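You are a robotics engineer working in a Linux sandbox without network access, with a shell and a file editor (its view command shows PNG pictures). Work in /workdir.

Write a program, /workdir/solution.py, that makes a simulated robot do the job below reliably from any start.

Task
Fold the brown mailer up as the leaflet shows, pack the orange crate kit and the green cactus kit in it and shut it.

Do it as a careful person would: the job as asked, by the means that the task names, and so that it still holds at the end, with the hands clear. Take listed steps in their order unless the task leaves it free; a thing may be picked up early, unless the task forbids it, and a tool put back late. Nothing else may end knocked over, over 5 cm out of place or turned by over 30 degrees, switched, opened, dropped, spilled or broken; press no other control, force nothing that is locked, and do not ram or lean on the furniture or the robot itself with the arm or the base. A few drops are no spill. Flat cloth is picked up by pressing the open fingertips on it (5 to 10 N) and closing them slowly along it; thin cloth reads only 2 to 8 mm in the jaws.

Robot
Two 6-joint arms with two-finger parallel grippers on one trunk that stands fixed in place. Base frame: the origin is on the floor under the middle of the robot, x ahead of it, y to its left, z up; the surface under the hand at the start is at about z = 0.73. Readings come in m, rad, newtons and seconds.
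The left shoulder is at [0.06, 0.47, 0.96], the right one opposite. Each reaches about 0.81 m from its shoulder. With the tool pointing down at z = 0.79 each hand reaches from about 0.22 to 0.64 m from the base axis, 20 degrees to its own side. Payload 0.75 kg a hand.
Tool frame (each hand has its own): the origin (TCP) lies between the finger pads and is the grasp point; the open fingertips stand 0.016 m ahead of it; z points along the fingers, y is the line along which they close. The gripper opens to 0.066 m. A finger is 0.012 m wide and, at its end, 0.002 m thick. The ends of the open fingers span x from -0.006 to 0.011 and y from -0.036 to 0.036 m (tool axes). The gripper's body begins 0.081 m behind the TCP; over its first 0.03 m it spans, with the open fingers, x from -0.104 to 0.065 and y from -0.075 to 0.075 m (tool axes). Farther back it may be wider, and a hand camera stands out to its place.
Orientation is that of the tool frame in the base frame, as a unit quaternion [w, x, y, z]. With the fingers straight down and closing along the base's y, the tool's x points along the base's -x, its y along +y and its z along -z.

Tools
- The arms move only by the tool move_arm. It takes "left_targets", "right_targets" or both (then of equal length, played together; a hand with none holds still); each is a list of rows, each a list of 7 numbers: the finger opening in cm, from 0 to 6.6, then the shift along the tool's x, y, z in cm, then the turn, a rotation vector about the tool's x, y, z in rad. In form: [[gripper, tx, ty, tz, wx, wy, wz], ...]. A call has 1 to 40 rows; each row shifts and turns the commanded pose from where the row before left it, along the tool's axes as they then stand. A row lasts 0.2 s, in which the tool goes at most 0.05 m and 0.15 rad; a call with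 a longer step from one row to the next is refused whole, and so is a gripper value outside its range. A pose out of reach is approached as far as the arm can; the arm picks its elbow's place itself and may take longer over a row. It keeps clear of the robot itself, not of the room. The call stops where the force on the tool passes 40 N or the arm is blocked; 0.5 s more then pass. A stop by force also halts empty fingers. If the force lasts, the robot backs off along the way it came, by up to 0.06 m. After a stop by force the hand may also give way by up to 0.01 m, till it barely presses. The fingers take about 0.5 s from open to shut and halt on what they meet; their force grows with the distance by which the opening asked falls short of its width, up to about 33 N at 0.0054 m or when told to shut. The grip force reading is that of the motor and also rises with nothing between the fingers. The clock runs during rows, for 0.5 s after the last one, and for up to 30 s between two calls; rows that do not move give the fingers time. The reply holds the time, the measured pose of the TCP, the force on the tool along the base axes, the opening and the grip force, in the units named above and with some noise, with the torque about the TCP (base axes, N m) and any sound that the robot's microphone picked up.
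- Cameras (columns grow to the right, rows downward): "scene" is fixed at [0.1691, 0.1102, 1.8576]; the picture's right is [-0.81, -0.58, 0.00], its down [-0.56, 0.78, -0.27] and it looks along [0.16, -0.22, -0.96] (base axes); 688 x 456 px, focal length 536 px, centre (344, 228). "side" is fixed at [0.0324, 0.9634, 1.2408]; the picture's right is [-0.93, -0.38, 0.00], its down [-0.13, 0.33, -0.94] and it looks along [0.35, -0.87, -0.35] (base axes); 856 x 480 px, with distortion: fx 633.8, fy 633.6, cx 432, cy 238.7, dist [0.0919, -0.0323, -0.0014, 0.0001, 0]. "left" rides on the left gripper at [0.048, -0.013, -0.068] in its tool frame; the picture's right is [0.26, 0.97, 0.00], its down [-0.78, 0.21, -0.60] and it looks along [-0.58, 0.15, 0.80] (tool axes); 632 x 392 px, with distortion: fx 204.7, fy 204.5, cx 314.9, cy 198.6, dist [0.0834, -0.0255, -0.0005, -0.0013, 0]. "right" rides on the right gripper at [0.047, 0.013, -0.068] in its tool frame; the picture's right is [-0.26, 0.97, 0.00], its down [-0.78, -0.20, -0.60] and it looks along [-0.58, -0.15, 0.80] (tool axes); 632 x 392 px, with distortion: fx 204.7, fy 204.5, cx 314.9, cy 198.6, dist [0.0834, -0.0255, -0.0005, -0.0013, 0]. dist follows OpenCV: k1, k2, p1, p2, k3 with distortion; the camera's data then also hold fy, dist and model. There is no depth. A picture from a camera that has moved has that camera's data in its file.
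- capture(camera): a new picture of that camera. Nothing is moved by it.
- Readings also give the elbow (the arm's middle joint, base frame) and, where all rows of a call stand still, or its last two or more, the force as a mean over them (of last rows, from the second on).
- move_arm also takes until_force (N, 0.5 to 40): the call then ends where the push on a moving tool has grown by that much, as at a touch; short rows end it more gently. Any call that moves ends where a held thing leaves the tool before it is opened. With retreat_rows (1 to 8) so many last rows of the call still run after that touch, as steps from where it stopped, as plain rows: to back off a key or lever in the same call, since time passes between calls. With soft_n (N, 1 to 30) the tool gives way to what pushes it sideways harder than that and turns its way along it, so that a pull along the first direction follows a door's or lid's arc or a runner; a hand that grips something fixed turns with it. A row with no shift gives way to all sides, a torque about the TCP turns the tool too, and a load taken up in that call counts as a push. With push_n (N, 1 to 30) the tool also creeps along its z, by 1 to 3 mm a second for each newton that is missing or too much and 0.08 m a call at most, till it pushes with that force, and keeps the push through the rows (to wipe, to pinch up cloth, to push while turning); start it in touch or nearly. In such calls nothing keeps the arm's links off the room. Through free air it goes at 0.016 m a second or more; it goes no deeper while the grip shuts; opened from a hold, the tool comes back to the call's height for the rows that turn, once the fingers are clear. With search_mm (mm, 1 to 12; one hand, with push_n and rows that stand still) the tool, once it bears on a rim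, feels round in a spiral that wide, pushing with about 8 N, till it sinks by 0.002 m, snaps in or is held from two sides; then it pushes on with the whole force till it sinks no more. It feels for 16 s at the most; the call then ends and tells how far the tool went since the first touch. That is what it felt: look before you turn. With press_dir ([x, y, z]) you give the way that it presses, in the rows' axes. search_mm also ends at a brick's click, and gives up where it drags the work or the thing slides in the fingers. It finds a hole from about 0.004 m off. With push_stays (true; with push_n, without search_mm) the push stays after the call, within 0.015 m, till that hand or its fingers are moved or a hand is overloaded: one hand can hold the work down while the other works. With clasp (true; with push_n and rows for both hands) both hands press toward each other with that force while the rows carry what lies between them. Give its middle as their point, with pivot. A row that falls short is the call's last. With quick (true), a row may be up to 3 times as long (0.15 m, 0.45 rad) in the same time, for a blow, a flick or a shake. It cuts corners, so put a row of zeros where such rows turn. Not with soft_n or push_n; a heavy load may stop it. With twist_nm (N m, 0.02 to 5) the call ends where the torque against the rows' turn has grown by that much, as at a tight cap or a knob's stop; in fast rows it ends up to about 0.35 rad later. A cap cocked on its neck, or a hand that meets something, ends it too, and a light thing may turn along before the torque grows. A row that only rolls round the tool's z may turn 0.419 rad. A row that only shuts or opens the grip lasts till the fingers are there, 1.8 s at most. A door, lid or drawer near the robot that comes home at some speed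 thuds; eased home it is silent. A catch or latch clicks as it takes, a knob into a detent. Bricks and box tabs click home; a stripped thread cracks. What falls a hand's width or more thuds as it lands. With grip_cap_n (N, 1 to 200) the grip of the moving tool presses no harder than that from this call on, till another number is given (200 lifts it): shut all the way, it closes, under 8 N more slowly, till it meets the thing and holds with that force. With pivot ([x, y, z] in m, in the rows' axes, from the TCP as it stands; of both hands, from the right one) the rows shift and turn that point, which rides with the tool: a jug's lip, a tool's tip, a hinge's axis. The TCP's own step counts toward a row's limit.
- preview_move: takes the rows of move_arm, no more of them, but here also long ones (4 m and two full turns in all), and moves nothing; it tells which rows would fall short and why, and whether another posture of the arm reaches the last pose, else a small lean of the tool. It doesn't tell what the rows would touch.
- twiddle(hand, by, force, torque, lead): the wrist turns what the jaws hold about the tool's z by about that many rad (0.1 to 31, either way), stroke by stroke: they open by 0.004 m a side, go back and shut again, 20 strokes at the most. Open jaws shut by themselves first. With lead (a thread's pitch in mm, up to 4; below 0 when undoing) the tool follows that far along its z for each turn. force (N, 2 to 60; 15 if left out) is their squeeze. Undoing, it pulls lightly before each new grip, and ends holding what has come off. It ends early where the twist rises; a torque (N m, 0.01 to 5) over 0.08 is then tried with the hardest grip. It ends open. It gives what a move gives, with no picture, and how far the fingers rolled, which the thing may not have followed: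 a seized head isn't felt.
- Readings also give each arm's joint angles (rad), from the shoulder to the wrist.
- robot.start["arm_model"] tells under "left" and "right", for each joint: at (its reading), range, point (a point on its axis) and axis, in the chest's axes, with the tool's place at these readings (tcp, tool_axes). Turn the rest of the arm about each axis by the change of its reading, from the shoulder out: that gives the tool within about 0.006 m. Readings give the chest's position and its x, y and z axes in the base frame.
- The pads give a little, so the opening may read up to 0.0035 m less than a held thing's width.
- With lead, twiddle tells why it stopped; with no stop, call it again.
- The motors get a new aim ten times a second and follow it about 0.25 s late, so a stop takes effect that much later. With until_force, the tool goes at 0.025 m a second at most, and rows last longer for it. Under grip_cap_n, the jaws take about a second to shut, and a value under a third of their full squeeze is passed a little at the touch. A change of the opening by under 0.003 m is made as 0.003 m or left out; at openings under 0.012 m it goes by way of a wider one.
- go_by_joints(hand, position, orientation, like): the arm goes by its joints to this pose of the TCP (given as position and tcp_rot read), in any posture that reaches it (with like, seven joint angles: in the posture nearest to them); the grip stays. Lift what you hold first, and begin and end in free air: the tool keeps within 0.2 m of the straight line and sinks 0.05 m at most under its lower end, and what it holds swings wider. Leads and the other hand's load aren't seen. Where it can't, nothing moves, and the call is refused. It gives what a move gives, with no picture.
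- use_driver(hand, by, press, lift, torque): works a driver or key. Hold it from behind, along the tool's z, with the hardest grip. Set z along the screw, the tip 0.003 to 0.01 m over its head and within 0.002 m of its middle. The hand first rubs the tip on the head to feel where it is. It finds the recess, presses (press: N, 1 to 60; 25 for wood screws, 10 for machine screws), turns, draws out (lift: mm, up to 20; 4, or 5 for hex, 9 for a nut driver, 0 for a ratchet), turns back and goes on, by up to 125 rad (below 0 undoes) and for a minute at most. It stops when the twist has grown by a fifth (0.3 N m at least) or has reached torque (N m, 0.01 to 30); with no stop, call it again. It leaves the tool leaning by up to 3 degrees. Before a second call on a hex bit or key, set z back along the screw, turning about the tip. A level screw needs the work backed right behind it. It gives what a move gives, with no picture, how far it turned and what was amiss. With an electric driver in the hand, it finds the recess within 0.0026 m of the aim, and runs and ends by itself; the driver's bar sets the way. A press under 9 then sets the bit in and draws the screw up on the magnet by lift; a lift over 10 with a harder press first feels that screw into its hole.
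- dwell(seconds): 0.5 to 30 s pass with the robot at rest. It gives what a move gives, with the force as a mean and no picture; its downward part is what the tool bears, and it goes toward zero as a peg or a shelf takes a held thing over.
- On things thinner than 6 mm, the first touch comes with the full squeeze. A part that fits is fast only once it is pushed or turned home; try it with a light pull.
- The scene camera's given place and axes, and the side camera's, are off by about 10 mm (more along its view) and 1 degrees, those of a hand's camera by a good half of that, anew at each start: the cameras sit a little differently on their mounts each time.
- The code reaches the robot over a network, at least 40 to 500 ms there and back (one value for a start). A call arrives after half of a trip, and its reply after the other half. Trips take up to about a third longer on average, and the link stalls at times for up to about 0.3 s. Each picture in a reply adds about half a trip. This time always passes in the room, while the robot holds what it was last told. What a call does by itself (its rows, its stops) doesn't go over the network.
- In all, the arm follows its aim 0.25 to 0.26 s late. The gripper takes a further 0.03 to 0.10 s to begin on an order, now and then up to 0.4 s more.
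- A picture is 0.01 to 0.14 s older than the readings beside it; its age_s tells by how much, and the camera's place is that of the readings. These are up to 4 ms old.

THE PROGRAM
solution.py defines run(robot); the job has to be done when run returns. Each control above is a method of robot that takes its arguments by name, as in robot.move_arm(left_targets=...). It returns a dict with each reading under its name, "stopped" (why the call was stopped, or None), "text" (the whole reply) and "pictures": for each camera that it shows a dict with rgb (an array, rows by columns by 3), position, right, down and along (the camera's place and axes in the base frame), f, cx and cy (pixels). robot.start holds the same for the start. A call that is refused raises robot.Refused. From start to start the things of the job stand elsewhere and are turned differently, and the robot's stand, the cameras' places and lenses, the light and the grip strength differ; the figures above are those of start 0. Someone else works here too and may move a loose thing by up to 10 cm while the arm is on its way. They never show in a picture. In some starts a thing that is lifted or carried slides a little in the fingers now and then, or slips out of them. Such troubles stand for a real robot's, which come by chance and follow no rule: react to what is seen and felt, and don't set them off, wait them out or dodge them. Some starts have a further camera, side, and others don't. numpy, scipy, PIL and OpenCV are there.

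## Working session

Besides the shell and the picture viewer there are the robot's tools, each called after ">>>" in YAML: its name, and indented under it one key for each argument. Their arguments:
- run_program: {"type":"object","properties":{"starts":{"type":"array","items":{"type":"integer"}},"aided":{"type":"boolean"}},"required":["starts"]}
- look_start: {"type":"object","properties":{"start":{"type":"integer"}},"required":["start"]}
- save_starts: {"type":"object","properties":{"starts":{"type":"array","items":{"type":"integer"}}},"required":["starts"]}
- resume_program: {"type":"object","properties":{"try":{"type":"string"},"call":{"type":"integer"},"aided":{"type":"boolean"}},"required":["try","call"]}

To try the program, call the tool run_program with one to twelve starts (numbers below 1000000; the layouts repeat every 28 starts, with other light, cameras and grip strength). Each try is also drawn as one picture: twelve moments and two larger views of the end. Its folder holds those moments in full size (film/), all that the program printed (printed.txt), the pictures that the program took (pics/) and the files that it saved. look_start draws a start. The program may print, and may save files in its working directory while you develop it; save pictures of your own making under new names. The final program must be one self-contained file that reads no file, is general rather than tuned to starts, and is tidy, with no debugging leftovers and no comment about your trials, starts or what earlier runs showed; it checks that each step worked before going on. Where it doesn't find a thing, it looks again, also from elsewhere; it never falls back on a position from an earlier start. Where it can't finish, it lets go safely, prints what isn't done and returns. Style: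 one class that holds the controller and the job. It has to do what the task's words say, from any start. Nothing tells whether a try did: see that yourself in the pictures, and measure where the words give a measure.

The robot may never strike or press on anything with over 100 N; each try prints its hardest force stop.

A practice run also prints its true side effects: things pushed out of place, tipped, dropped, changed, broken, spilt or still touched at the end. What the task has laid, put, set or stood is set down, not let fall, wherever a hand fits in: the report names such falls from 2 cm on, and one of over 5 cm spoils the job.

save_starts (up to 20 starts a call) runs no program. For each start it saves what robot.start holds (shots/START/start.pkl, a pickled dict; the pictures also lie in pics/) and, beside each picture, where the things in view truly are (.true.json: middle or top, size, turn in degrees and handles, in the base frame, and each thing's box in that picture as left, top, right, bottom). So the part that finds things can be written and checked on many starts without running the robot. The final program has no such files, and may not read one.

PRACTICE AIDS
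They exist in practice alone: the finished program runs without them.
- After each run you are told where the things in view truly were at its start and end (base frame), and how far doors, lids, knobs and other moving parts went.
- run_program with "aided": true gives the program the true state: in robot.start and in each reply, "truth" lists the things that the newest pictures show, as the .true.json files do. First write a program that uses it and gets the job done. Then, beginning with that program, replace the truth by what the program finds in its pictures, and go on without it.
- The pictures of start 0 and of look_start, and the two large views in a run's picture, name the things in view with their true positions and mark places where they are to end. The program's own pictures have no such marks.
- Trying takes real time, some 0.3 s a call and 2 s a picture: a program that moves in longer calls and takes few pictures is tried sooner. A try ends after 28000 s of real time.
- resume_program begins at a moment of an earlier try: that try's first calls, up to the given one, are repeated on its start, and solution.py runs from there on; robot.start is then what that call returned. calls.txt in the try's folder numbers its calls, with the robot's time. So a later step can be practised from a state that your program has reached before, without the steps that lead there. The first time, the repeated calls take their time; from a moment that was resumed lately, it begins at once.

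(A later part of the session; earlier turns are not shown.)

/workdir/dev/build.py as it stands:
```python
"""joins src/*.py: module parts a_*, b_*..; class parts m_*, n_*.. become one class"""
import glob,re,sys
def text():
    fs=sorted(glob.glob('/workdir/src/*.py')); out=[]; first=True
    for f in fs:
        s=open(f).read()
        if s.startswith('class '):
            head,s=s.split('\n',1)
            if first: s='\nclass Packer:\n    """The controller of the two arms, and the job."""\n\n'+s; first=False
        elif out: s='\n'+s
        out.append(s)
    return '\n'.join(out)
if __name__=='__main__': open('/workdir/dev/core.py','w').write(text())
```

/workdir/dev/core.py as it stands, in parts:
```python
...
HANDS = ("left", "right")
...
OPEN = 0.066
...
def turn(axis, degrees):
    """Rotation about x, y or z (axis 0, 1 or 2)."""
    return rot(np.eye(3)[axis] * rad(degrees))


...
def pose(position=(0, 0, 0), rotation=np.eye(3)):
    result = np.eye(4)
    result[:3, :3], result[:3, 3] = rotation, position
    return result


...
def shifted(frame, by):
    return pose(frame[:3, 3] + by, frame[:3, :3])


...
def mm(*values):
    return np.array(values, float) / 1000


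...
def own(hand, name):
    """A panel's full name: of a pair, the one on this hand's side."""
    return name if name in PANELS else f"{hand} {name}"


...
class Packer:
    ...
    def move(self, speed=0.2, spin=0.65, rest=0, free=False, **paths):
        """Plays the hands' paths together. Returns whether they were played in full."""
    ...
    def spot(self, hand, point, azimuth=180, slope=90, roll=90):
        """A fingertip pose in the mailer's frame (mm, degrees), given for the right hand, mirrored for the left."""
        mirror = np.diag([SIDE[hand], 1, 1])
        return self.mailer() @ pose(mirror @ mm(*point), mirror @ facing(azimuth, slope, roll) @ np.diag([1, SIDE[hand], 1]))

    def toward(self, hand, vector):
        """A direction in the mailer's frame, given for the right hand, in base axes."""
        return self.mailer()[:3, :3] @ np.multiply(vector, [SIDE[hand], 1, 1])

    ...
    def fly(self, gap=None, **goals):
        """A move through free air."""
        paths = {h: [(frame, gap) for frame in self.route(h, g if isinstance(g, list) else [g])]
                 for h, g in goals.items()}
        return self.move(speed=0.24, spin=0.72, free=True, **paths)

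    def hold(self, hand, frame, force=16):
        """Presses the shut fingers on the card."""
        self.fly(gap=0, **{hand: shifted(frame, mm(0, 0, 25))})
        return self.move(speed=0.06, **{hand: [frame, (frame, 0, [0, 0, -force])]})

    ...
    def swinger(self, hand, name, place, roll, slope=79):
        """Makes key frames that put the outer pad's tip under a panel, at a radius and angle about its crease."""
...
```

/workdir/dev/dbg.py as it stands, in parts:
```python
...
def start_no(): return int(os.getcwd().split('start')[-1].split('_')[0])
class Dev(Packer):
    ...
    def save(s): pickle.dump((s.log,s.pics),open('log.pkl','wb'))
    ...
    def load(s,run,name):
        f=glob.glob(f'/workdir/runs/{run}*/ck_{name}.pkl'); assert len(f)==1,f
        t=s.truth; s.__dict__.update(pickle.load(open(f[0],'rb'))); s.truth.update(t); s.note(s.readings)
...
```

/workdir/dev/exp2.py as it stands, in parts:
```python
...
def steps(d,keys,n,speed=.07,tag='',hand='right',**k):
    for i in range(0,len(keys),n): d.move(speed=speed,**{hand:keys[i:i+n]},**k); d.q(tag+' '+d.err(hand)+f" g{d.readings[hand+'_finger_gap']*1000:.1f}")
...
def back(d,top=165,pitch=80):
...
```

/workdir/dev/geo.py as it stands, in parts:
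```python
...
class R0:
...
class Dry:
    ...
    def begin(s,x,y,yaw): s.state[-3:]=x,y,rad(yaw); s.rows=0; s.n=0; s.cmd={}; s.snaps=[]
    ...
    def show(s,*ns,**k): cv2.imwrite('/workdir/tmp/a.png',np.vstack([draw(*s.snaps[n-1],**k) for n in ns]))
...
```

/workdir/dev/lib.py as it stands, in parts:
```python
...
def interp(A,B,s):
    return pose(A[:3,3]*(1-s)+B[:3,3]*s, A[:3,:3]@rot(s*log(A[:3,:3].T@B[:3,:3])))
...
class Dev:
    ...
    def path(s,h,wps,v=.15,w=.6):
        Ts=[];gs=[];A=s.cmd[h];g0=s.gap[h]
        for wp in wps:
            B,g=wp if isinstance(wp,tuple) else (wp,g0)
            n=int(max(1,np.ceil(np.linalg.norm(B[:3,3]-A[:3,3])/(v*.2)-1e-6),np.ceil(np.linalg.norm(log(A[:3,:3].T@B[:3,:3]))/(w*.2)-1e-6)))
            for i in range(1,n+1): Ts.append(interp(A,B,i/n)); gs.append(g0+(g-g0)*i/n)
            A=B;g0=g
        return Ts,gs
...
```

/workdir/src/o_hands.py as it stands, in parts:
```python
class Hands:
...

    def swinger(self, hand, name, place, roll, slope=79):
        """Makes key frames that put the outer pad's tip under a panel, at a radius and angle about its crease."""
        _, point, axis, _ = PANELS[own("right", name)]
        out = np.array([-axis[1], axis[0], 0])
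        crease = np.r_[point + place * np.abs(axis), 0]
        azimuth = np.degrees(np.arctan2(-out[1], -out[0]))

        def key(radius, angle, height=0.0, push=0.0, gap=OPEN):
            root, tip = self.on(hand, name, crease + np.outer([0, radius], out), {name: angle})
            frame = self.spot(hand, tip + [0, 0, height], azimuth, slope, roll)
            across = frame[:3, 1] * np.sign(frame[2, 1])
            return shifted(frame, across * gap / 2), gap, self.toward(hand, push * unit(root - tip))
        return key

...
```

```bash
cd /workdir; cut -c1-200 runs/019_start49/log.txt | sed -n 4,200p; echo; grep -n -A3 "pressed" runs/019_start77/log.txt | cut -c1-200 | tail -6; grep STOP runs/019_start77/log.txt
```

```text
28 37s held | 0.297 -0.045 0.731 -93.0 0 
29 39s dragged | 0.338 -0.029 0.731 -94.0 0 
relook 0.72 [336.9 -32.1 -94.1]
34 45s  | 0.338 -0.029 0.732 -94.0 0 
37 50s pressed | 0.338 -0.029 0.732 -94.0 0 
      l e[4.  3.8 1.5] r[ 0.7  0.  -0.4] F[ 4.6  8.8 20.2] | r e[1.2 2.3 2.3] r[-0.1 -0.2  0.2] F[-10.4 -21.1   9.5]
38 53s pried | 0.338 -0.029 0.732 -94.0 0 rlw=74
      l e[3.7 3.4 1.9] r[0.3 0.3 0.1] F[ 0.9  1.7 18.1] | r e[ 0.5 -4.  -3.6] r[-0.5  0.9  0. ] F[-10.5 -12.   10.9]
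39 55s released | 0.338 -0.029 0.732 -94.0 0 rlw=36
40 57s under | 0.338 -0.029 0.732 -94.0 0 rlw=36
41 60s pinched g1.8 f33.3 | 0.338 -0.029 0.732 -94.0 0 rlw=90
45 68s  r e[  6.6 -11.9  -7. ] r[-0.1  0.8 -1.7] F[11.   6.7 -7. ] g2.0 | 0.333 -0.032 0.731 -97.0 0 bw=39 lid=-1 rlw=89 tf=-1
46 71s  r e[12.4 -7.8  7.5] r[ 0.  -0.9 -2. ] F[ 3.5 -0.7  9. ] g1.8 | 0.333 -0.033 0.731 -98.0 0 bw=82 lid=2 rlw=89 tf=-1
47 74s  r e[-1.2  0.6  1.6] r[-0.   0.2 -0.1] F[-7.9 -9.7  3.2] g1.8 | 0.34 -0.031 0.731 -93.0 0 bw=34 lid=13 rlw=91 tf=-1
48 76s opened | 0.34 -0.031 0.731 -93.0 0 bw=37 lid=1 rlw=74 tf=-1
49 77s left it | 0.34 -0.031 0.731 -93.0 0 bw=34 lid=1 rlw=52 tf=-1
   STOPPED stopped in row 5 (left hand): the force on the tool passed its limit at 40 N (the readings are from after the 
51 79s dragged | 0.387 -0.042 0.731 -92.0 0 bw=30 rlw=51
CHECKPOINT lid call 52 clock 80.5
60 92s pressed | 0.387 -0.04 0.731 -92.0 0 bw=30 lid=-1 rfe=1 rlw=51
      l e[0.9 3.4 2.1] r[0.2 0.1 0.7] F[-18.1  11.6   7. ] | r e[0.8 3.2 2.3] r[ 0.5 -0.2  0.6] F[ 5.2 -7.8 19.1]
   STOPPED stopped in row 3 (right hand): the force on the tool passed its limit at 40 N (the readings are from after the
61 94s pried | 0.393 -0.038 0.732 -94.0 0 bw=30 fw=1 lid=-1 rfe=1
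      l e[0. 0. 0.] r[0. 0. 0.] F[ 0.9 -2.9  1.2] | r e[0. 0. 0.] r[0. 0. 0.] F[-0.2 -0.5  0.3]
62 95s released | 0.393 -0.039 0.731 -94.0 0 bw=30 fw=1 lid=-1 rfe=1
CHECKPOINT pried call 65 clock 98.4
72 110s in | 0.392 -0.041 0.731 -94.0 0 bw=32 fw=1 lid=-1 rfe=1 rlw=51 tf=-1
73 112s  r e[-1.1 -3.8 -6. ] r[ 0.1  1.4 -0.6] F[12.5  2.5 -9. ] g0.0 | 0.392 -0.041 0.731 -94.0 0 bw=53 fw=1 lid=1 rfe=1 rlw=51 tf=-1
74 114s  r e[ 0.2 -2.  -2. ] r[ 0.6  0.6 -0.3] F[11.4  2.1 -6.1] g0.0 | 0.392 -0.041 0.731 -93.0 0 bw=76 fw=1 lid=3 rfe=1 rlw=51 tf=-1
75 115s  r e[-2.6  0.1  0. ] r[0.5 1.1 0. ] F[10.5  2.9 -4.3] g0.0 | 0.392 -0.041 0.731 -94.0 0 bw=106 fw=1 lid=1 rfe=1 rlw=51 tf=-1
76 117s  r e[1.9 0.6 4.6] r[ 1.  -0.  -0.5] F[11.7  2.   0.3] g0.0 | 0.392 -0.041 0.731 -94.0 0 bw=126 fw=1 lid=-9 rfe=1 rlw=51
77 118s  r e[13.6  0.4 14.7] r[ 1.8 -1.  -1.9] F[10.6  1.5  9. ] g0.0 | 0.392 -0.042 0.731 -94.0 0 bw=134 fw=1 lid=-25 rfe=1 rlw=51
78 119s  r e[20.1 -0.9 16.9] r[ 2.4 -1.5 -2.8] F[10.8  0.9 14.7] g0.0 | 0.392 -0.042 0.731 -94.0 0 bw=136 fw=1 lbe=-2 lid=-27 rbe=-2 rfe=1 rlw=51
79 122s top l e[-0.4 -0.7 -0.7] r[ 0.2 -0.4  0.5] F[-3.2  7.8 23.1] | 0.392 -0.042 0.731 -94.0 0 bw=138 fw=1 lbe=-5 lid=-30 rbe=-5 rfe=1 rlw=51
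81 124s  r e[ 4.1 -1.9  1.2] r[ 0.1 -0.2 -0.3] F[-6.5 -2.7  4.5] g0.0 | 0.392 -0.042 0.731 -94.0 0 bw=109 fw=1 lbe=-1 lid=-12 rbe=-1 rfe=1 rlw=51 tf=-1
82 125s  r e[-0.2 -0.9 -0. ] r[ 0.3 -0.2  0.4] F[-8.8 -3.3  4.2] g0.0 | 0.392 -0.042 0.731 -94.0 0 bw=79 fw=1 lbe=-1 lid=-12 rbe=-1 rfe=1 rlw=51 tf=-1
83 126s out | 0.392 -0.042 0.731 -94.0 0 bw=73 fw=1 lbe=-1 rbe=-1 rfe=1 rlw=51
CHECKPOINT back call 86 clock 128.8
90 137s under | 0.394 -0.041 0.731 -94.0 0 bw=72 fw=1 lid=-12 rbe=-1 rfe=1 rlw=51
91 138s  l e[-1.9 -1.3  0.4] r[ 0.1 -0.2  0.5] F[-1.  -0.7 -5.1] g40.0 | 0.394 -0.041 0.731 -94.0 0 bw=72 fw=1 lid=-12 rbe=-1 rfe=1 rlw=51
92 139s  l e[-1.6  0.2 -0.3] r[-0.1 -0.1  0.2] F[-4.9  8.8  2.2] g25.1 | 0.394 -0.041 0.731 -94.0 0 bw=72 fw=1 lid=-12 rbe=-1 rfe=1 rlw=51
93 141s  l e[-2.7 -1.5 -1.3] r[-0.1 -0.   0.5] F[-6.8 10.7  2.5] g25.1 | 0.394 -0.041 0.731 -94.0 0 bw=72 fw=1 lbe=-1 rbe=-1 rfe=1 rlw=51
94 142s  l e[-4.  -0.5 -1.1] r[-0.1  0.   0.4] F[-7.8 11.2  3.4] g25.1 | 0.394 -0.041 0.731 -94.0 0 bw=72 fw=1 lbe=-1 rbe=-1 rfe=1 rlw=51
95 143s  l e[-4.1 -2.6 -1.8] r[-0.   0.1  0.5] F[-7.4 10.8  3.3] g25.1 | 0.394 -0.041 0.731 -94.0 0 bw=72 fw=1 lbe=-1 rbe=-1 rfe=1 rlw=51
96 146s top | 0.394 -0.041 0.731 -94.0 0 bw=72 fw=1 lbe=-1 rbe=-1 rfe=1 rlw=51
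97 148s back | 0.394 -0.041 0.731 -94.0 0 bw=72 fw=1 lbe=-1 lid=-12 rbe=-1 rfe=1 rlw=51
102 151s  | 0.394 -0.041 0.731 -94.0 0 bw=72 fw=1 lid=-12 rbe=-1 rfe=1 rlw=51
CHECKPOINT front call 102 clock 151.0
107 163s behind | 0.395 -0.041 0.731 -94.0 0 bw=72 fw=1 lbe=-1 rlw=51
108 164s  r e[ 3.1 -2.8  0.6] r[ 0.5  0.1 -0.8] F[ 8.7  3.1 -5.3] g0.0 | 0.395 -0.041 0.731 -94.0 0 bw=86 fw=1 lbe=-1 rbe=27 rlw=51
109 166s  r e[ 1.3 -1.5 -0.8] r[ 0.4 -0.2 -0.4] F[-1.5 -2.  -3. ] g0.0 | 0.395 -0.041 0.731 -94.0 0 bw=85 fw=1 lbe=-1 rbe=70 rfe=1 rlw=51
110 167s  r e[ 0.3 -3.1  0.7] r[ 0.2  0.3 -0.3] F[-5.5 -6.7  3.6] g0.0 | 0.395 -0.041 0.731 -94.0 0 bw=75 fw=1 lbe=-1 rbe=118 rfe=1 rlw=82
111 168s  r e[ 1.2 -6.8 -0.6] r[-0.   0.6 -1.2] F[-6.2 -8.8  3. ] g0.0 | 0.398 -0.041 0.731 -91.0 0 bw=69 fw=1 lbe=-1 lid=-12 rbe=157 rlw=119
112 170s top | 0.398 -0.041 0.731 -91.0 0 bw=68 fw=1 lbe=-1 lid=-12 rbe=157 rlw=119
114 173s done | 0.398 -0.041 0.731 -91.0 0 bw=67 fw=1 lbe=-1 rbe=87 rlw=65
122 185s behind | 0.398 -0.041 0.731 -91.0 0 bw=67 fw=1 lbe=-1 rbe=87 rfe=1
123 186s  r e[1.1 1.5 1.4] r[ 0.5 -0.3 -0.2] F[-5.2 -2.5  3.8] g0.0 | 0.398 -0.041 0.731 -91.0 0 bw=67 fw=1 lbe=-1 rbe=87 rfe=1
124 187s  r e[0.3 0.9 0.8] r[0.4 0.2 0. ] F[-5.9 -4.2  2.3] g0.0 | 0.398 -0.041 0.731 -91.0 0 bw=67 fw=1 lbe=-1 rbe=87 rfe=1
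125 189s  r e[0.2 0.5 0. ] r[-0.1 -0.   0. ] F[-5.6 -6.5  3.1] g0.0 | 0.398 -0.041 0.731 -91.0 0 bw=67 fw=1 lbe=-1 rbe=87 rfe=1
126 190s  r e[ 0.4  0.  -0.8] r[ 0.3 -0.4  0.3] F[-6.3 -6.5  3. ] g0.0 | 0.398 -0.041 0.731 -91.0 0 bw=67 fw=1 lbe=-1 rbe=87 rfe=1
127 192s top | 0.398 -0.041 0.731 -91.0 0 bw=67 fw=1 lbe=-1 rbe=87 rfe=1
129 195s done | 0.399 -0.041 0.731 -91.0 0 bw=67 fw=1 lbe=-1 rbe=87 rlw=65
CHECKPOINT ears1 call 132 clock 197.1
137 208s behind | 0.399 -0.041 0.731 -91.0 0 bw=67 fw=1 lbe=1 llw=-1 rbe=87 rfe=1
138 209s  l e[4.2 2.9 0.9] r[-0.4  0.3  0.9] F[10.2 -5.2 -4.4] g0.0 | 0.399 -0.041 0.731 -91.0 0 bw=69 fw=1 lbe=33 llw=-1 rbe=87 rfe=1
139 211s  l e[ 2.6 -0.5  0.5] r[-0.5  0.1  0.1] F[-6.3  7.8  2.1] g0.0 | 0.399 -0.041 0.731 -91.0 0 bw=69 fw=1 lbe=74 llw=-1 rbe=87 rfe=1
140 212s  l e[ 0.7 -0.2 -0.4] r[-0.2  0.4  0.2] F[-6.9  7.8  3.8] g0.0 | 0.399 -0.041 0.731 -91.0 0 bw=64 fw=1 lbe=119 llw=-1 rbe=87 rfe=1
141 214s  l e[-3.9 -1.2 -3.1] r[ 0.1  0.5 -0. ] F[-6.9 10.7  3.2] g0.0 | 0.399 -0.04 0.731 -91.0 0 bw=46 fw=1 lbe=155 llw=-1 lid=-14 rbe=87 rfe=1
142 216s top | 0.399 -0.04 0.731 -91.0 0 bw=46 fw=1 lbe=156 llw=-1 lid=-14 rbe=87 rfe=1
144 219s done | 0.399 -0.04 0.731 -92.0 0 bw=54 fw=1 lbe=72 llw=-1 rbe=87 rfe=1
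152 230s behind | 0.401 -0.039 0.731 -92.0 0 bw=55 fw=1 lbe=72 rbe=87 rfe=1
153 232s  l e[ 0.3 -3.3  1.9] r[-1.   0.2  0. ] F[-6.3  5.9  3.4] g0.0 | 0.401 -0.039 0.731 -92.0 0 bw=55 fw=1 lbe=72 rbe=87 rfe=1
154 233s  l e[-0.1 -1.1  1. ] r[-0.5  0.4 -0.2] F[-6.2  6.7  4. ] g0.0 | 0.401 -0.039 0.731 -92.0 0 bw=55 fw=1 lbe=72 rbe=87 rfe=1
155 235s  l e[-0.3 -1.4  0.1] r[-0.2  0.2  0.2] F[-6.   5.3  5. ] g0.0 | 0.401 -0.038 0.731 -92.0 0 bw=55 fw=1 lbe=72 rbe=87 rfe=1
156 236s  l e[ 0.6 -0.4 -0. ] r[-0.2 -0.4 -0.4] F[-7.7  8.9  2.9] g0.0 | 0.401 -0.038 0.731 -92.0 0 bw=55 fw=1 lbe=72 rbe=87 rfe=1
157 238s top | 0.401 -0.038 0.731 -92.0 0 bw=55 fw=1 lbe=72 rbe=87
159 241s done | 0.401 -0.038 0.731 -92.0 0 bw=55 fw=1 lbe=72 rbe=87
CHECKPOINT ears call 163 clock 243.1

11-      l e[3.9 2.  2. ] r[-0.   0.5  0.1] F[-2.1  5.2 20.6] | r e[-0.7 -4.5 -3.5] r[-0.4  0.9 -0.1] F[-11.  -12.9  10.4]
--
22:60 90s pressed | 0.392 -0.043 0.731 -91.0 0 bw=30 lid=-1 rlw=51
23-      l e[ 1.2 -1.4  1.6] r[0.  0.7 0.3] F[-19.3   5.8   7.7] | r e[-0.1  3.5  2.6] r[ 0.7 -0.4  0.2] F[13.4 -4.7 18. ]
24-   STOPPED stopped in row 7 (right hand): the force on the tool passed its limit at 40 N (the readings are from after the
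25-61 91s pried | 0.399 -0.039 0.731 -96.0 0 bw=31
   STOPPED stopped in row 7 (right hand): the force on the tool passed its limit at 40 N (the readings are from after the
```

View /workdir/runs/019_start49/film.png

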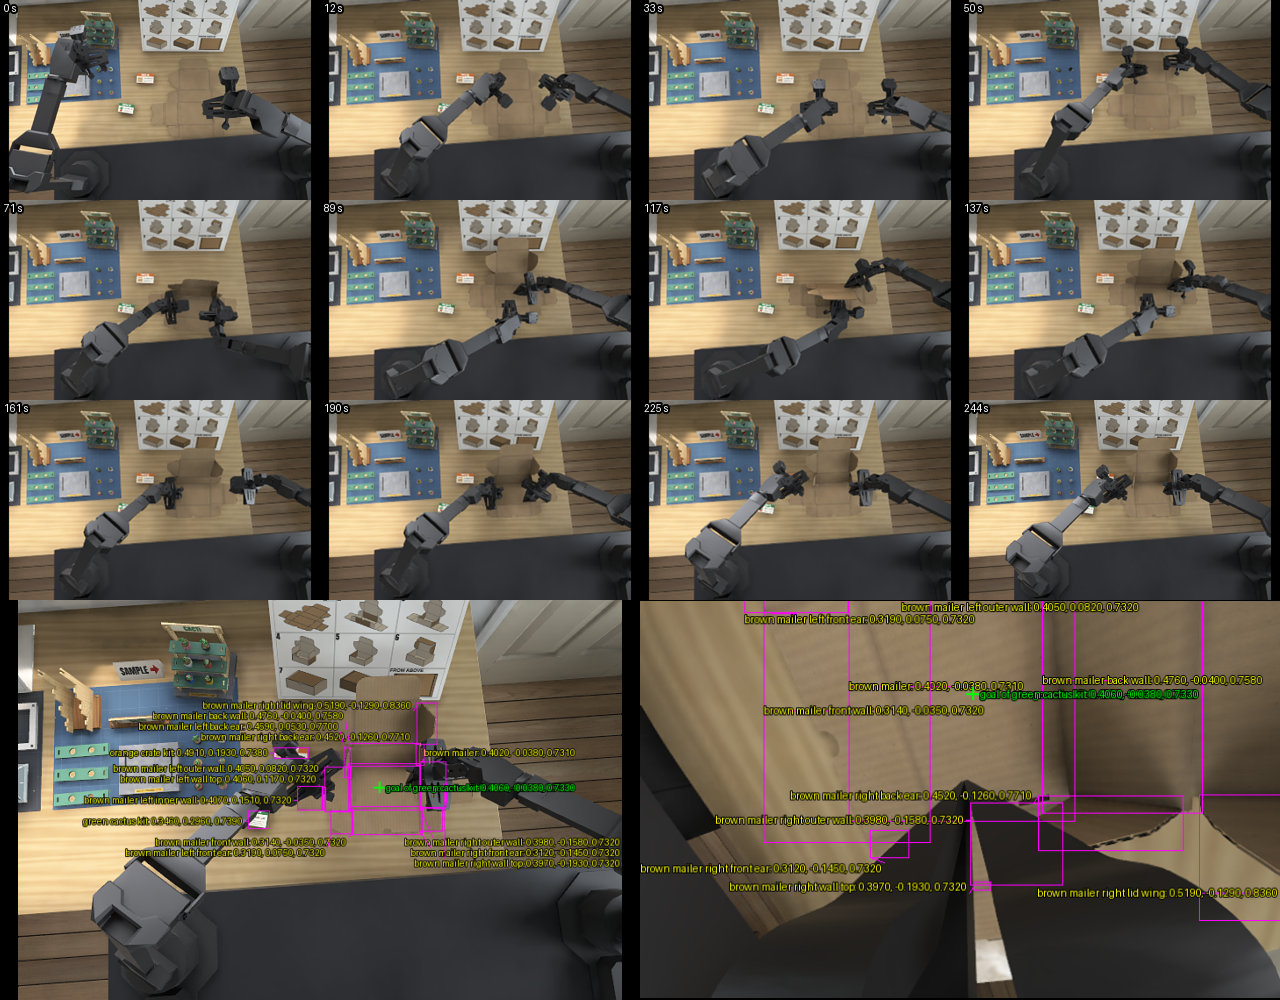

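```bash
cd /workdir
cat > dev/exp4.py <<'E'
from core import *
from exp2 import steps
def both(d,hand,holder,keys,n,tag='',brace=.8,**k):
    frame,gap,force=d.goal[holder]; force=force*[0,0,1]
    for i in range(0,len(keys),n):
        K=keys[i:i+n]; ok=d.move(**{hand:K,holder:[(frame,gap,force-brace*x[2]*[1,1,0]) for x in K]},**k); d.q(f'{tag} {d.err(hand)} {d.err(holder)}')
        if not ok: return False
    return True
def swing(d,hand,holder,name,place,roll,reach,top,table,n=4,squeeze=9):
    """table: angle, radius, slope, gap"""
    table=np.array(table,float)
    def at(a,push=None):
        r,sl,g=[np.interp(a,table[:,0],c) for c in table.T[1:]]
        return d.swinger(hand,name,place,roll,sl)(r,a,0,np.interp(a,[35,65],[squeeze,0]) if push is None else push,g/1000)
    key=d.swinger(hand,name,place,roll)
    d.fly(gap=OPEN,**{hand:key(reach+6,0,25)[0]})
    d.move(speed=.04,**{hand:[key(reach+6,0,-2.5),key(reach+1,0,-2.5)]})
    both(d,hand,holder,[key(reach,0,-2,p) for p in np.linspace(0,squeeze,4)[1:]],3,'press')
    both(d,hand,holder,[at(a) for a in np.linspace(5,top,int(top/6))],n,'swing')
    return at
def front(d):
    d.fly(gap=OPEN,left=[d.spot('left',(130,-40,100),180,85,0),d.spot('left',(130,-70,90),90,79,-90)],right=[d.spot('right',(130,30,170),180,80,100),d.spot('right',(60,0,90),190,60,180)])
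    d.hold('right',d.spot('right',(4,8,3),186,52,183))
    d.fly(gap=OPEN,left=d.spot('left',(55,-90,60),90,79,-90)); d.sync(); d.pic('left'); d.pic('side')
    at=swing(d,'left','right','front',42,-90,63.5,84,[(35,63.5,79,66),(65,52,79,50)],n=2); d.pic('side')
    d.move(speed=.1,left=[at(a,0) for a in (70,55)]+[shifted(at(55,0)[0],d.toward('left',mm(0,-20,20)))]); d.q('released')
def side(d,h,holder=(45,0,180,74,180)):
    o=HANDS[h=='left']; d.sync()
    d.fly(gap=OPEN,**{h:d.spot(h,(190,0,110),180,79,90),o:d.spot(o,(holder[0]+15,holder[1],100),*holder[2:])})
    d.hold(o,d.spot(o,(*holder[:2],3),*holder[2:])); d.pic(h)
    at=swing(d,h,o,'inner',0,90,62,152,[(35,62,79,66),(65,50,79,55),(100,45,75,34),(150,45,65,24)],n=6); d.dwell(3); d.q('top')
    d.move(speed=.12,**{h:[at(a,0) for a in (130,110,90,70)]}); d.fly(gap=OPEN,**{h:d.spot(h,(150,0,75),180,79,90)}); d.q('L'); d.fold[own(h,'inner')]=82; d.pic(h)
    at=swing(d,h,o,'outer',0,90,71.5,88,[(35,71.5,79,66),(65,60,79,66)],n=5); d.dwell(6); d.q('top'); d.pic(h)
    d.move(speed=.12,**{h:[at(a,0) for a in (70,55,40)]}); d.q('down')
    d.fly(**{h:[d.spot(h,(135,0,110),180,70,90)]}); d.q('clear'); d.fold[own(h,'outer')]=50; d.pic(h); d.mark(h+'L')
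def roll(d,h):
    def at(a,r,sl,g): return d.swinger(h,'outer',0,90,sl)(r,a,0,0,g/1000)
    d.fly(gap=.032,**{h:[d.spot(h,(180,0,100),180,50,90),at(45,95,45,32)[0]]})
    d.fold[own(h,'outer')]=0
    steps(d,[at(47,60,45,32),at(60,58,48,34),at(75,55,52,36),at(89,52,58,38),at(90,45,70,36),at(90,40,85,32),at(90,35,90,20),at(90,30,90,12)],1,hand=h,tag='roll',rest=1); d.pic(h)
    T=at(90,30,90,10)[0]
    d.move(rest=3,**{h:(T,.0)}); d.q(f"squeezed {d.readings[h+'_finger_gap']} "+d.err(h))
    for f in (8,16): d.move(rest=2,**{h:(T,0,[0,0,-f])}); d.q(f'down {f} '+d.err(h))
    d.move(**{h:T}); d.move(rest=2,**{h:(T,.03)}); d.q('opened'); d.fly(**{h:shifted(T,mm(0,0,80))}); d.q('up'); d.pic(h); d.pic('scene'); d.mark(h+'done')
E
cat > tmp/d2.py <<'E'
import sys,os; sys.path.insert(0,'/workdir/dev')
from geo import *
import importlib
X=importlib.import_module(os.environ.get('X','exp4'))
class D(Dry,Packer):
    def q(s,*a): pass
    def pic(s,*a): pass
    def err(s,h): return ''
    def dwell(s,t): pass
    def p(s,*a): pass
    def mark(s,*a): pass
    def sync(s,*a): pass
    def readfold(s,*a): pass
X.relook=lambda *a:None
d=D(R0(21)); d.verbose=bool(os.environ.get('V')); d.begin(.38,-.045,-90)
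UP={'back':75,'lid':-12,'front':75,'right wing':65}|{f'{h} {e} ear':87 for h in HANDS for e in('front','back')}
d.fly(gap=OPEN,**{h:d.spot(h,(150,0,170),180,85,90) for h in HANDS})
for f in sys.argv[1:]:
    print('==',f); exec(f if '(' in f or '=' in f else f'X.{f}(d)'); print(d.rows*.2,'s')
if os.environ.get('SHOW'): d.show(*map(int,os.environ['SHOW'].split(',')))
E
python3 tmp/d2.py "d.fold=dict(UP)" "X.side(d,'right')" "X.roll(d,'right')"
```

```text
== d.fold=dict(UP)
1.6 s
== X.side(d,'right')
15 swing:16>fly:577 r 1 r.f-/ri=3
16 side:33>swing:17 r 5 r.f-/ri=2 r.f+/rfe=3 r.f+/rbe=3
17 swing:18>both:6 rl 3 r.f+/rfe=2 r.f+/rbe=2 r.f-/ri=1
18 swing:19>both:6 rl 5 r.f+/rfe=3 r.f+/rbe=3 r.f-/ri=-1
19 swing:19>both:6 rl 5 r.f-/ri=4 r.d405/rw=0
20 swing:19>both:6 rl 4 r.d405/rw=3
21 side:34 r 3 r.d405/rw=1
31.6 s
== X.roll(d,'right')
24 roll:40>steps:8 r 3 r.f-/ri=-1
25 roll:40>steps:8 r 2 r.f-/ri=1
27 roll:40>steps:8 r 2 r.d405/rw=8
28 roll:40>steps:8 r 2 r.d405/rw=-0
29 roll:40>steps:8 r 3 r.d405/lid=2 r.d405/rw=-1
30 roll:40>steps:8 r 1 r.f-/rfe=4 r.f-/rbe=4 r.d405/lid=-0 r.d405/rw=-0
31 roll:40>steps:8 r 1 r.f-/rfe=3 r.f-/rbe=3 r.d405/lid=1 r.d405/rw=-1
32 roll:42 r 1 r.f+/rfe=3 r.f+/rbe=3 r.f-/rfe=3 r.f-/rbe=3 r.d405/lid=1 r.d405/rw=-1
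33 roll:43 r 1 r.f+/rfe=3 r.f+/rbe=3 r.f-/rfe=3 r.f-/rbe=3 r.d405/lid=1 r.d405/rw=-1
34 roll:43 r 1 r.f+/rfe=3 r.f+/rbe=3 r.f-/rfe=3 r.f-/rbe=3 r.d405/lid=1 r.d405/rw=-1
35 roll:44 r 2 r.f+/rfe=3 r.f+/rbe=3 r.f-/rfe=3 r.f-/rbe=3 r.d405/lid=1 r.d405/rw=-1
36 roll:44 r 1 r.d405/lid=1 r.d405/rw=-1
49.6 s
```

```bash
cd /workdir; python3 - <<'E'
p='dev/exp4.py'; s=open(p).read()
a,b=s.split('def side(')
b=b.replace("79,90)","79,-90)").replace("',0,90,","',0,-90,").replace("70,90)","70,-90)").replace("180,50,90)","180,50,-90)")
open(p,'w').write(a+'def side('+b)
E
python3 tmp/d2.py "d.fold=dict(UP)" "X.side(d,'right')" "X.roll(d,'right')" "d.fold.update({'right outer':90,'right top':90,'right inner':90}); d.lift('left',by=90)" "X.side(d,'left')" "X.roll(d,'left')" | grep -v "r.f[+-]/r.e=. r.f[+-]/r.e=.$"
cat > solution.py <<'E'
import sys; sys.path.insert(0,'/workdir/dev')
from dbg import *
import exp4 as X
def run(robot):
    d=Dev(robot)
    try:
        if start_no()==77: d.load('019_start77','lid'); d.ncall=52; X.front(d)
        else:
            d.load('019_start49','ears'); d.ncall=163; d.readfold(); X.side(d,'right'); X.roll(d,'right')
    finally: d.save()
E
grep CHECK runs/019_start77/log.txt
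```

```text
== d.fold=dict(UP)
1.6 s
== X.side(d,'right')
11 swing:19>both:6 rl 6 right Q6LIM -3.10..-2.86 
12 swing:19>both:6 rl 1 right Q6LIM 3.14..3.14 JUMP 6.24 
13 side:32 r 4 right Q6LIM -2.96..-2.71 JUMP 6.10 
15 swing:16>fly:577 r 1 r.f+/ri=3
19 swing:19>both:6 rl 5 r.f+/ri=4 r.cam/rw=1
20 swing:19>both:6 rl 4 r.cam/rw=-1
21 side:34 r 3 r.cam/rw=2
34.0 s
== X.roll(d,'right')
23 roll:38>fly:577 r 4 right Q6LIM -3.11..2.89 JUMP 5.99 
24 roll:40>steps:8 r 3 r.f+/ri=-1
25 roll:40>steps:8 r 2 r.f+/ri=1
27 roll:40>steps:8 r 2 right Q6LIM 2.90..3.05 
28 roll:40>steps:8 r 2 right Q6LIM -2.98..-2.76 JUMP 6.03 r.cam/rw=1
29 roll:40>steps:8 r 3 r.cam/rw=-1
30 roll:40>steps:8 r 1 r.f+/rfe=4 r.f+/rbe=4 r.cam/rw=-0
31 roll:40>steps:8 r 1 r.f+/rfe=3 r.f+/rbe=3 r.cam/rw=-1
32 roll:42 r 1 r.f+/rfe=3 r.f+/rbe=3 r.f-/rfe=3 r.f-/rbe=3 r.cam/rw=-0
33 roll:43 r 1 r.f+/rfe=3 r.f+/rbe=3 r.f-/rfe=3 r.f-/rbe=3 r.cam/rw=-0
34 roll:43 r 1 r.f+/rfe=3 r.f+/rbe=3 r.f-/rfe=3 r.f-/rbe=3 r.cam/rw=-0
35 roll:44 r 2 r.f+/rfe=3 r.f+/rbe=3 r.f-/rfe=3 r.f-/rbe=3 r.cam/rw=-0
36 roll:44 r 1 r.cam/rw=-0
37 roll:44>fly:577 r 2 r.cam/rw=1
52.0 s
== d.fold.update({'right outer':90,'right top':90,'right inner':90}); d.lift('left',by=90)
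53.6 s
== X.side(d,'left')
39 side:29>fly:577 lr 33 HANDS 17 cmd 17 
40 hold:581>fly:577 r 2 r.rail/rw=-1
41 side:30>hold:582 r 5 r.f+/rt=1 r.f+/ri=-1 r.f-/rt=1 r.f-/ri=-1 r.rail/rw=-0 r.f+/ro=0 r.f-/ro=0
44 swing:18>both:6 lr 3 r.f+/ro=0 r.f+/rt=1 r.f+/ri=-1 r.f-/ro=0 r.f-/rt=1 r.f-/ri=-1 r.rail/rw=-0
45 swing:19>both:6 lr 6 r.f+/ro=0 r.f+/rt=1 r.f+/ri=-1 r.f-/ro=0 r.f-/rt=1 r.f-/ri=-1 r.rail/rw=-0
46 swing:19>both:6 lr 6 r.f+/ro=0 r.f+/rt=1 r.f+/ri=-1 r.f-/ro=0 r.f-/rt=1 r.f-/ri=-1 r.rail/rw=-0
47 swing:19>both:6 lr 6 r.f+/ro=0 r.f+/rt=1 r.f+/ri=-1 r.f-/ro=0 r.f-/rt=1 r.f-/ri=-1 r.rail/rw=-0
48 swing:19>both:6 lr 6 r.f+/ro=0 r.f+/rt=1 r.f+/ri=-1 r.f-/ro=0 r.f-/rt=1 r.f-/ri=-1 r.rail/rw=-0
49 swing:19>both:6 lr 1 r.f+/ro=0 r.f+/rt=1 r.f+/ri=-1 r.f-/ro=0 r.f-/rt=1 r.f-/ri=-1 r.rail/rw=-0
52 swing:16>fly:577 l 1 l.f-/li=3
53 side:33>swing:17 l 5 l.f-/li=2 l.f+/lfe=3 l.f+/lbe=3
54 swing:18>both:6 lr 3 l.f+/lfe=2 l.f+/lbe=2 l.f-/li=1 r.f+/ro=0 r.f+/rt=1 r.f+/ri=-1 r.f-/ro=0 r.f-/rt=1 r.f-/ri=-1 r.rail/rw=-0
55 swing:19>both:6 lr 5 l.f+/lfe=3 l.f+/lbe=3 l.f-/li=-1 r.f+/ro=0 r.f+/rt=1 r.f+/ri=-1 r.f-/ro=0 r.f-/rt=1 r.f-/ri=-1 r.rail/rw=-0
56 swing:19>both:6 lr 5 l.f-/li=4 r.f+/ro=0 r.f+/rt=1 r.f+/ri=-1 r.f-/ro=0 r.f-/rt=1 r.f-/ri=-1 r.rail/rw=-0
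57 swing:19>both:6 lr 4 r.f+/ro=0 r.f+/rt=1 r.f+/ri=-1 r.f-/ro=0 r.f-/rt=1 r.f-/ri=-1 r.rail/rw=-0
87.80000000000001 s
== X.roll(d,'left')
60 roll:38>fly:577 l 4 left Q6LIM -3.14..2.84 JUMP 5.98 
61 roll:40>steps:8 l 3 l.f-/li=-1
62 roll:40>steps:8 l 2 l.f-/li=1
63 roll:40>steps:8 l 2 left Q6LIM -3.05..-2.92 
64 roll:40>steps:8 l 2 left Q6LIM 2.90..3.07 JUMP 6.11 
67 roll:40>steps:8 l 1 l.f-/lfe=4 l.f-/lbe=4
68 roll:40>steps:8 l 1 l.f-/lfe=3 l.f-/lbe=3
69 roll:42 l 1 l.f+/lfe=3 l.f+/lbe=3 l.f-/lfe=3 l.f-/lbe=3
70 roll:43 l 1 l.f+/lfe=3 l.f+/lbe=3 l.f-/lfe=3 l.f-/lbe=3
71 roll:43 l 1 l.f+/lfe=3 l.f+/lbe=3 l.f-/lfe=3 l.f-/lbe=3
72 roll:44 l 2 l.f+/lfe=3 l.f+/lbe=3 l.f-/lfe=3 l.f-/lbe=3
105.80000000000001 s
CHECKPOINT cal call 25 clock 24.3
CHECKPOINT lid call 52 clock 78.1
CHECKPOINT pried call 65 clock 95.7
CHECKPOINT back call 86 clock 125.7
CHECKPOINT front call 102 clock 147.4
CHECKPOINT ears1 call 132 clock 192.5
CHECKPOINT ears call 163 clock 237.7
```

```bash
cd /workdir; python3 - <<'E'
p='src/o_hands.py'; s=open(p).read()
s=s.replace("def swinger(self, hand, name, place, roll, slope=79):","def swinger(self, hand, name, place, roll, slope=79, pitch=0):")
s=s.replace("tip + [0, 0, height], azimuth, slope, roll)\n","tip + [0, 0, height], azimuth, slope, roll) @ pose(rotation=turn(1, pitch))\n")
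open(p,'w').write(s)
p='dev/exp4.py'; s=open(p).read()
a,b=s.split('def side(')
b=b.replace("79,-90)","79,90)").replace("',0,-90,","',0,90,").replace("70,-90)","70,90)").replace("180,50,-90)","180,50,90)")
b=b.replace("holder=(45,0,180,74,180)","holder=(38,-10,180,77,180)").replace("d.swinger(h,'outer',0,90,sl)","d.swinger(h,'outer',0,90,sl,np.interp(sl,[55,80],[0,-15]))")
b=b.replace("[(35,71.5,79,66),(65,60,79,66)]","[(35,71.5,79,66),(65,60,79,66),(88,60,65,66)]")
open(p,'w').write(a+'def side('+b)
E
python3 dev/build.py; python3 tmp/d2.py "d.fold=dict(UP)" "X.side(d,'right')" "X.roll(d,'right')" "d.fold.update({'right outer':90,'right top':90,'right inner':90}); d.lift('left',by=90)" "X.side(d,'left')" "X.roll(d,'left')" | sed -E 's/ [lr]\.f[+-]\/[lr][fb]e=[0-9-]+//g' | awk 'NF>4'
```

```text
15 swing:16>fly:577 r 1 r.f-/ri=3
16 side:33>swing:17 r 5 r.f-/ri=2
17 swing:18>both:6 rl 3 r.f-/ri=1
18 swing:19>both:6 rl 5 r.f-/ri=-1
19 swing:19>both:6 rl 5 r.f-/ri=4 r.d405/rw=0
20 swing:19>both:6 rl 4 r.d405/rw=3
21 side:34 r 4 r.d405/rw=1
24 roll:40>steps:8 r 3 r.f-/ri=-1
25 roll:40>steps:8 r 2 r.f-/ri=1
28 roll:40>steps:8 r 2 r.d405/rw=3
29 roll:40>steps:8 r 3 r.d405/rw=2
30 roll:40>steps:8 r 1 HANDS 18 cmd 45 r.d405/rw=0
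31 roll:40>steps:8 r 1 HANDS 16 cmd 42 r.d405/rw=-1
32 roll:42 r 1 HANDS 17 cmd 43 r.d405/rw=-0
33 roll:43 r 1 HANDS 17 cmd 38 r.d405/rw=-0
34 roll:43 r 1 HANDS 17 cmd 35 r.d405/rw=-0
35 roll:44 r 2 HANDS 17 cmd 38 r.d405/rw=-0
36 roll:44 r 1 HANDS 17 cmd 43 r.d405/rw=-0
== d.fold.update({'right outer':90,'right top':90,'right inner':90}); d.lift('left',by=90)
38 lift:586 l 5 HANDS 13 cmd 13 
40 hold:581>fly:577 r 2 r.rail/rw=6
41 side:30>hold:582 r 5 r.rail/rw=1 r.f+/rt=0 r.f+/ri=0 r.f-/rt=0 r.f-/ri=0
44 swing:18>both:6 lr 3 r.f+/rt=0 r.f+/ri=0 r.f-/rt=0 r.f-/ri=0 r.rail/rw=1
45 swing:19>both:6 lr 6 r.f+/rt=0 r.f+/ri=0 r.f-/rt=0 r.f-/ri=0 r.rail/rw=1
46 swing:19>both:6 lr 6 r.f+/rt=0 r.f+/ri=0 r.f-/rt=0 r.f-/ri=0 r.rail/rw=1
47 swing:19>both:6 lr 6 r.f+/rt=0 r.f+/ri=0 r.f-/rt=0 r.f-/ri=0 r.rail/rw=1
48 swing:19>both:6 lr 6 r.f+/rt=0 r.f+/ri=0 r.f-/rt=0 r.f-/ri=0 r.rail/rw=1 l.d405/lw=0
49 swing:19>both:6 lr 1 l.d405/lw=1 r.f+/rt=0 r.f+/ri=0 r.f-/rt=0 r.f-/ri=0 r.rail/rw=1
50 side:32 l 4 l.d405/lw=6
52 swing:16>fly:577 l 1 l.f+/li=3 l.d405/lw=1
53 side:33>swing:17 l 5 l.f+/li=2 l.d405/lw=-1
54 swing:18>both:6 lr 3 l.f+/li=1 l.d405/lw=0 r.f+/rt=0 r.f+/ri=0 r.f-/rt=0 r.f-/ri=0 r.rail/rw=1
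55 swing:19>both:6 lr 5 l.f+/li=-1 l.d405/lw=-0 r.f+/rt=0 r.f+/ri=0 r.f-/rt=0 r.f-/ri=0 r.rail/rw=1
56 swing:19>both:6 lr 5 l.f+/li=4 l.d405/lw=8 r.f+/rt=0 r.f+/ri=0 r.f-/rt=0 r.f-/ri=0 r.rail/rw=1
57 swing:19>both:6 lr 4 r.f+/rt=0 r.f+/ri=0 r.f-/rt=0 r.f-/ri=0 r.rail/rw=1
61 roll:40>steps:8 l 3 l.f+/li=-1
62 roll:40>steps:8 l 2 l.f+/li=1
67 roll:40>steps:8 l 1 HANDS 18 cmd 38
68 roll:40>steps:8 l 1 HANDS 16 cmd 36
69 roll:42 l 1 HANDS 17 cmd 36
70 roll:43 l 1 HANDS 17 cmd 30
71 roll:43 l 1 HANDS 17 cmd 30
72 roll:44 l 2 HANDS 17 cmd 30
73 roll:44 l 1 HANDS 17 cmd 36 
```

>>> resume_program:
  try: "019_start49"
  call: 163
  aided: true

```text
start 49: the program ran to its end; ended at 311 s after 45 calls; force stops 2, the hardest at 40 N; side effects: mailer is still touched; mailer right inner is still touched; picture: runs/020_start49/film.png
truly, at the start (base frame, m): brown mailer middle [0.297, -0.045, 0.731], turned -93.0 degrees; orange crate kit middle [0.491, 0.193, 0.738], turned -96.0 degrees; brown mailer inside top [0.301, -0.046, 0.733], turned -93.0 degrees; green cactus kit middle [0.346, 0.296, 0.739], turned -103.0 degrees; pink-potted cactus middle [0.43, 0.365, 0.753], turned -81.0 degrees; blue-potted cactus middle [0.49, 0.365, 0.745], turned -63.0 degrees; yellow-potted cactus middle [0.49, 0.425, 0.747], turned -72.0 degrees; red-potted cactus middle [0.43, 0.425, 0.745], turned -90.0 degrees; white-potted cactus middle [0.55, 0.365, 0.749], turned -45.0 degrees; black-potted cactus middle [0.55, 0.425, 0.753], turned -54.0 degrees; bare slate base middle [0.487, 0.55, 0.738], turned -90.0 degrees; brown mailer front wall middle [0.209, -0.04, 0.731], turned to 0.0 degrees (shut 90.0, open 0.0); brown mailer right outer wall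 middle [0.29, -0.165, 0.731], turned to -0.0 degrees (shut 90.0, open 0.0); brown mailer back wall middle [0.385, -0.051, 0.731], turned to -0.0 degrees (shut 90.0, open 0.0); brown mailer right front ear middle [0.204, -0.15, 0.731], turned to -0.0 degrees (shut 90.0, open 0.0); brown mailer right wall top middle [0.288, -0.2, 0.731], turned to 0.0 degrees (shut 90.0, open 0.0)
truly, at the end (base frame, m): brown mailer middle [0.405, -0.035, 0.731], turned -90.0 degrees; orange crate kit middle [0.491, 0.193, 0.738], turned -96.0 degrees; brown mailer inside top [0.409, -0.035, 0.733], turned -90.0 degrees; green cactus kit middle [0.346, 0.296, 0.739], turned -103.0 degrees; brown mailer right inner wall middle [0.405, -0.125, 0.806], turned to 91.5 degrees (shut 90.0, open 0.0); brown mailer right wall top middle [0.406, -0.153, 0.791], turned to 1.8 degrees (shut 90.0, open 0.0); brown mailer right outer wall middle [0.405, -0.137, 0.76], turned to 63.9 degrees (shut 90.0, open 0.0); brown mailer left outer wall middle [0.405, 0.085, 0.732], turned to 0.3 degrees (shut 90.0, open 0.0); brown mailer left back ear middle [0.456, 0.058, 0.77], turned to 71.7 degrees (shut 90.0, open 0.0); brown mailer right back ear middle [0.455, -0.122, 0.77], turned to 85.0 degrees (shut 90.0, open 0.0); brown mailer front wall middle [0.317, -0.035, 0.732], turned to 1.0 degrees (shut 90.0, open 0.0); brown mailer back wall middle [0.478, -0.035, 0.759], turned to 59.9 degrees (shut 90.0, open 0.0); brown mailer left front ear middle [0.318, 0.075, 0.732], turned to 0.2 degrees (shut 90.0, open 0.0); brown mailer left wall top middle [0.405, 0.12, 0.732], turned to -0.1 degrees (shut 90.0, open 0.0); brown mailer right lid wing middle [0.516, -0.122, 0.841], turned to 64.2 degrees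 (shut 90.0, open 0.0); brown mailer right front ear middle [0.319, -0.145, 0.732], turned to 0.5 degrees (shut 90.0, open 0.0)
truly, parts that move: brown mailer front wall turns from 90 (shut) to 0 (open) degrees: 0 at the start, 0 to 1.3 on the way, 1 at the end; brown mailer right outer wall turns from 90 (shut) to 0 (open) degrees: -0 at the start, -0.1 to 97.1 on the way, 63.9 at the end; brown mailer back wall turns from 90 (shut) to 0 (open) degrees: -0 at the start, -0.1 to 137.7 on the way, 59.9 at the end; brown mailer right front ear turns from 90 (shut) to 0 (open) degrees: -0 at the start, -0 to 0.6 on the way, 0.5 at the end; brown mailer right wall top turns from 90 (shut) to 0 (open) degrees: 0 at the start, -0.1 to 13.9 on the way, 1.8 at the end; brown mailer left outer wall turns from 90 (shut) to 0 (open) degrees: -0 at the start, -0 to 0.4 on the way, 0.3 at the end; brown mailer left wall top turns from 90 (shut) to 0 (open) degrees: 0 at the start, -0.1 to 0 on the way, -0.1 at the end; brown mailer right inner wall turns from 90 (shut) to 0 (open) degrees: 0 at the start, -0.1 to 142.3 on the way, 91.5 at the end
```

>>> resume_program:
  try: "019_start77"
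  call: 52
  aided: true

```text
start 77: the program ran to its end; ended at 93 s after 12 calls; force stops 1, the hardest at 40 N; side effects: mailer is still touched; picture: runs/021_start77/film.png
truly, at the start (base frame, m): brown mailer middle [0.297, -0.045, 0.731], turned -93.0 degrees; orange crate kit middle [0.491, 0.193, 0.738], turned -96.0 degrees; brown mailer inside top [0.301, -0.046, 0.733], turned -93.0 degrees; green cactus kit middle [0.346, 0.296, 0.739], turned -103.0 degrees; brown mailer front wall middle [0.209, -0.04, 0.731], turned to 0.0 degrees (shut 90.0, open 0.0); brown mailer back wall middle [0.385, -0.051, 0.731], turned to -0.0 degrees (shut 90.0, open 0.0); brown mailer left outer wall middle [0.304, 0.074, 0.731], turned to -0.0 degrees (shut 90.0, open 0.0); brown mailer right outer wall middle [0.29, -0.165, 0.731], turned to -0.0 degrees (shut 90.0, open 0.0); brown mailer left front ear middle [0.217, 0.07, 0.731], turned to -0.0 degrees (shut 90.0, open 0.0); brown mailer right front ear middle [0.204, -0.15, 0.731], turned to -0.0 degrees (shut 90.0, open 0.0); brown mailer left inner wall middle [0.308, 0.143, 0.731], turned to 0.0 degrees (shut 90.0, open 0.0); brown mailer left back ear middle [0.39, 0.059, 0.731], turned to 0.0 degrees (shut 90.0, open 0.0); brown mailer right back ear middle [0.377, -0.16, 0.731], turned to 0.0 degrees (shut 90.0, open 0.0); brown mailer left wall top middle [0.306, 0.109, 0.731], turned to 0.0 degrees (shut 90.0, open 0.0); brown mailer right wall top middle [0.288, -0.2, 0.731], turned to 0.0 degrees (shut 90.0, open 0.0); brown mailer lid middle [0.471, -0.056, 0.731], turned to -0.0 degrees (shut 90.0, open 0.0)
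truly, at the end (base frame, m): brown mailer middle [0.4, -0.041, 0.731], turned -94.0 degrees; orange crate kit middle [0.493, 0.193, 0.738], turned -93.0 degrees; brown mailer inside top [0.404, -0.042, 0.733], turned -94.0 degrees; green cactus kit middle [0.346, 0.296, 0.739], turned -103.0 degrees; brown mailer back wall middle [0.483, -0.047, 0.748], turned to 30.6 degrees (shut 90.0, open 0.0); brown mailer front wall middle [0.312, -0.035, 0.732], turned to 1.2 degrees (shut 90.0, open 0.0); brown mailer right outer wall middle [0.391, -0.161, 0.732], turned to 0.2 degrees (shut 90.0, open 0.0); brown mailer left front ear middle [0.321, 0.075, 0.732], turned to 0.3 degrees (shut 90.0, open 0.0); brown mailer right back ear middle [0.474, -0.157, 0.747], turned to 0.1 degrees (shut 90.0, open 0.0); brown mailer right front ear middle [0.306, -0.145, 0.732], turned to 0.5 degrees (shut 90.0, open 0.0); brown mailer left outer wall middle [0.408, 0.078, 0.732], turned to 0.1 degrees (shut 90.0, open 0.0); brown mailer right wall top middle [0.389, -0.196, 0.732], turned to -0.0 degrees (shut 90.0, open 0.0); brown mailer left back ear middle [0.49, 0.063, 0.747], turned to 0.2 degrees (shut 90.0, open 0.0); brown mailer lid middle [0.558, -0.052, 0.791], turned to -0.6 degrees (shut 90.0, open 0.0); brown mailer left wall top middle [0.411, 0.113, 0.732], turned to -0.1 degrees (shut 90.0, open 0.0); brown mailer right inner wall middle [0.387, -0.23, 0.732], turned to -0.1 degrees (shut 90.0, open 0.0)
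truly, parts that move: brown mailer front wall turns from 90 (shut) to 0 (open) degrees: 0 at the start, 0 to 1.2 on the way, 1.2 at the end; brown mailer back wall turns from 90 (shut) to 0 (open) degrees: -0 at the start, -0.1 to 84.7 on the way, 30.6 at the end; brown mailer left outer wall turns from 90 (shut) to 0 (open) degrees: -0 at the start, -0 to 0.3 on the way, 0.1 at the end; brown mailer right outer wall turns from 90 (shut) to 0 (open) degrees: -0 at the start, -0 to 0.3 on the way, 0.2 at the end; brown mailer left front ear turns from 90 (shut) to 0 (open) degrees: -0 at the start, -0 to 0.3 on the way, 0.3 at the end; brown mailer right front ear turns from 90 (shut) to 0 (open) degrees: -0 at the start, -0 to 0.5 on the way, 0.5 at the end; brown mailer left inner wall turns from 90 (shut) to 0 (open) degrees: 0 at the start, 0 to 0 on the way, -0 at the end; brown mailer left back ear turns from 90 (shut) to 0 (open) degrees: 0 at the start, 0 to 0.2 on the way, 0.2 at the end
```

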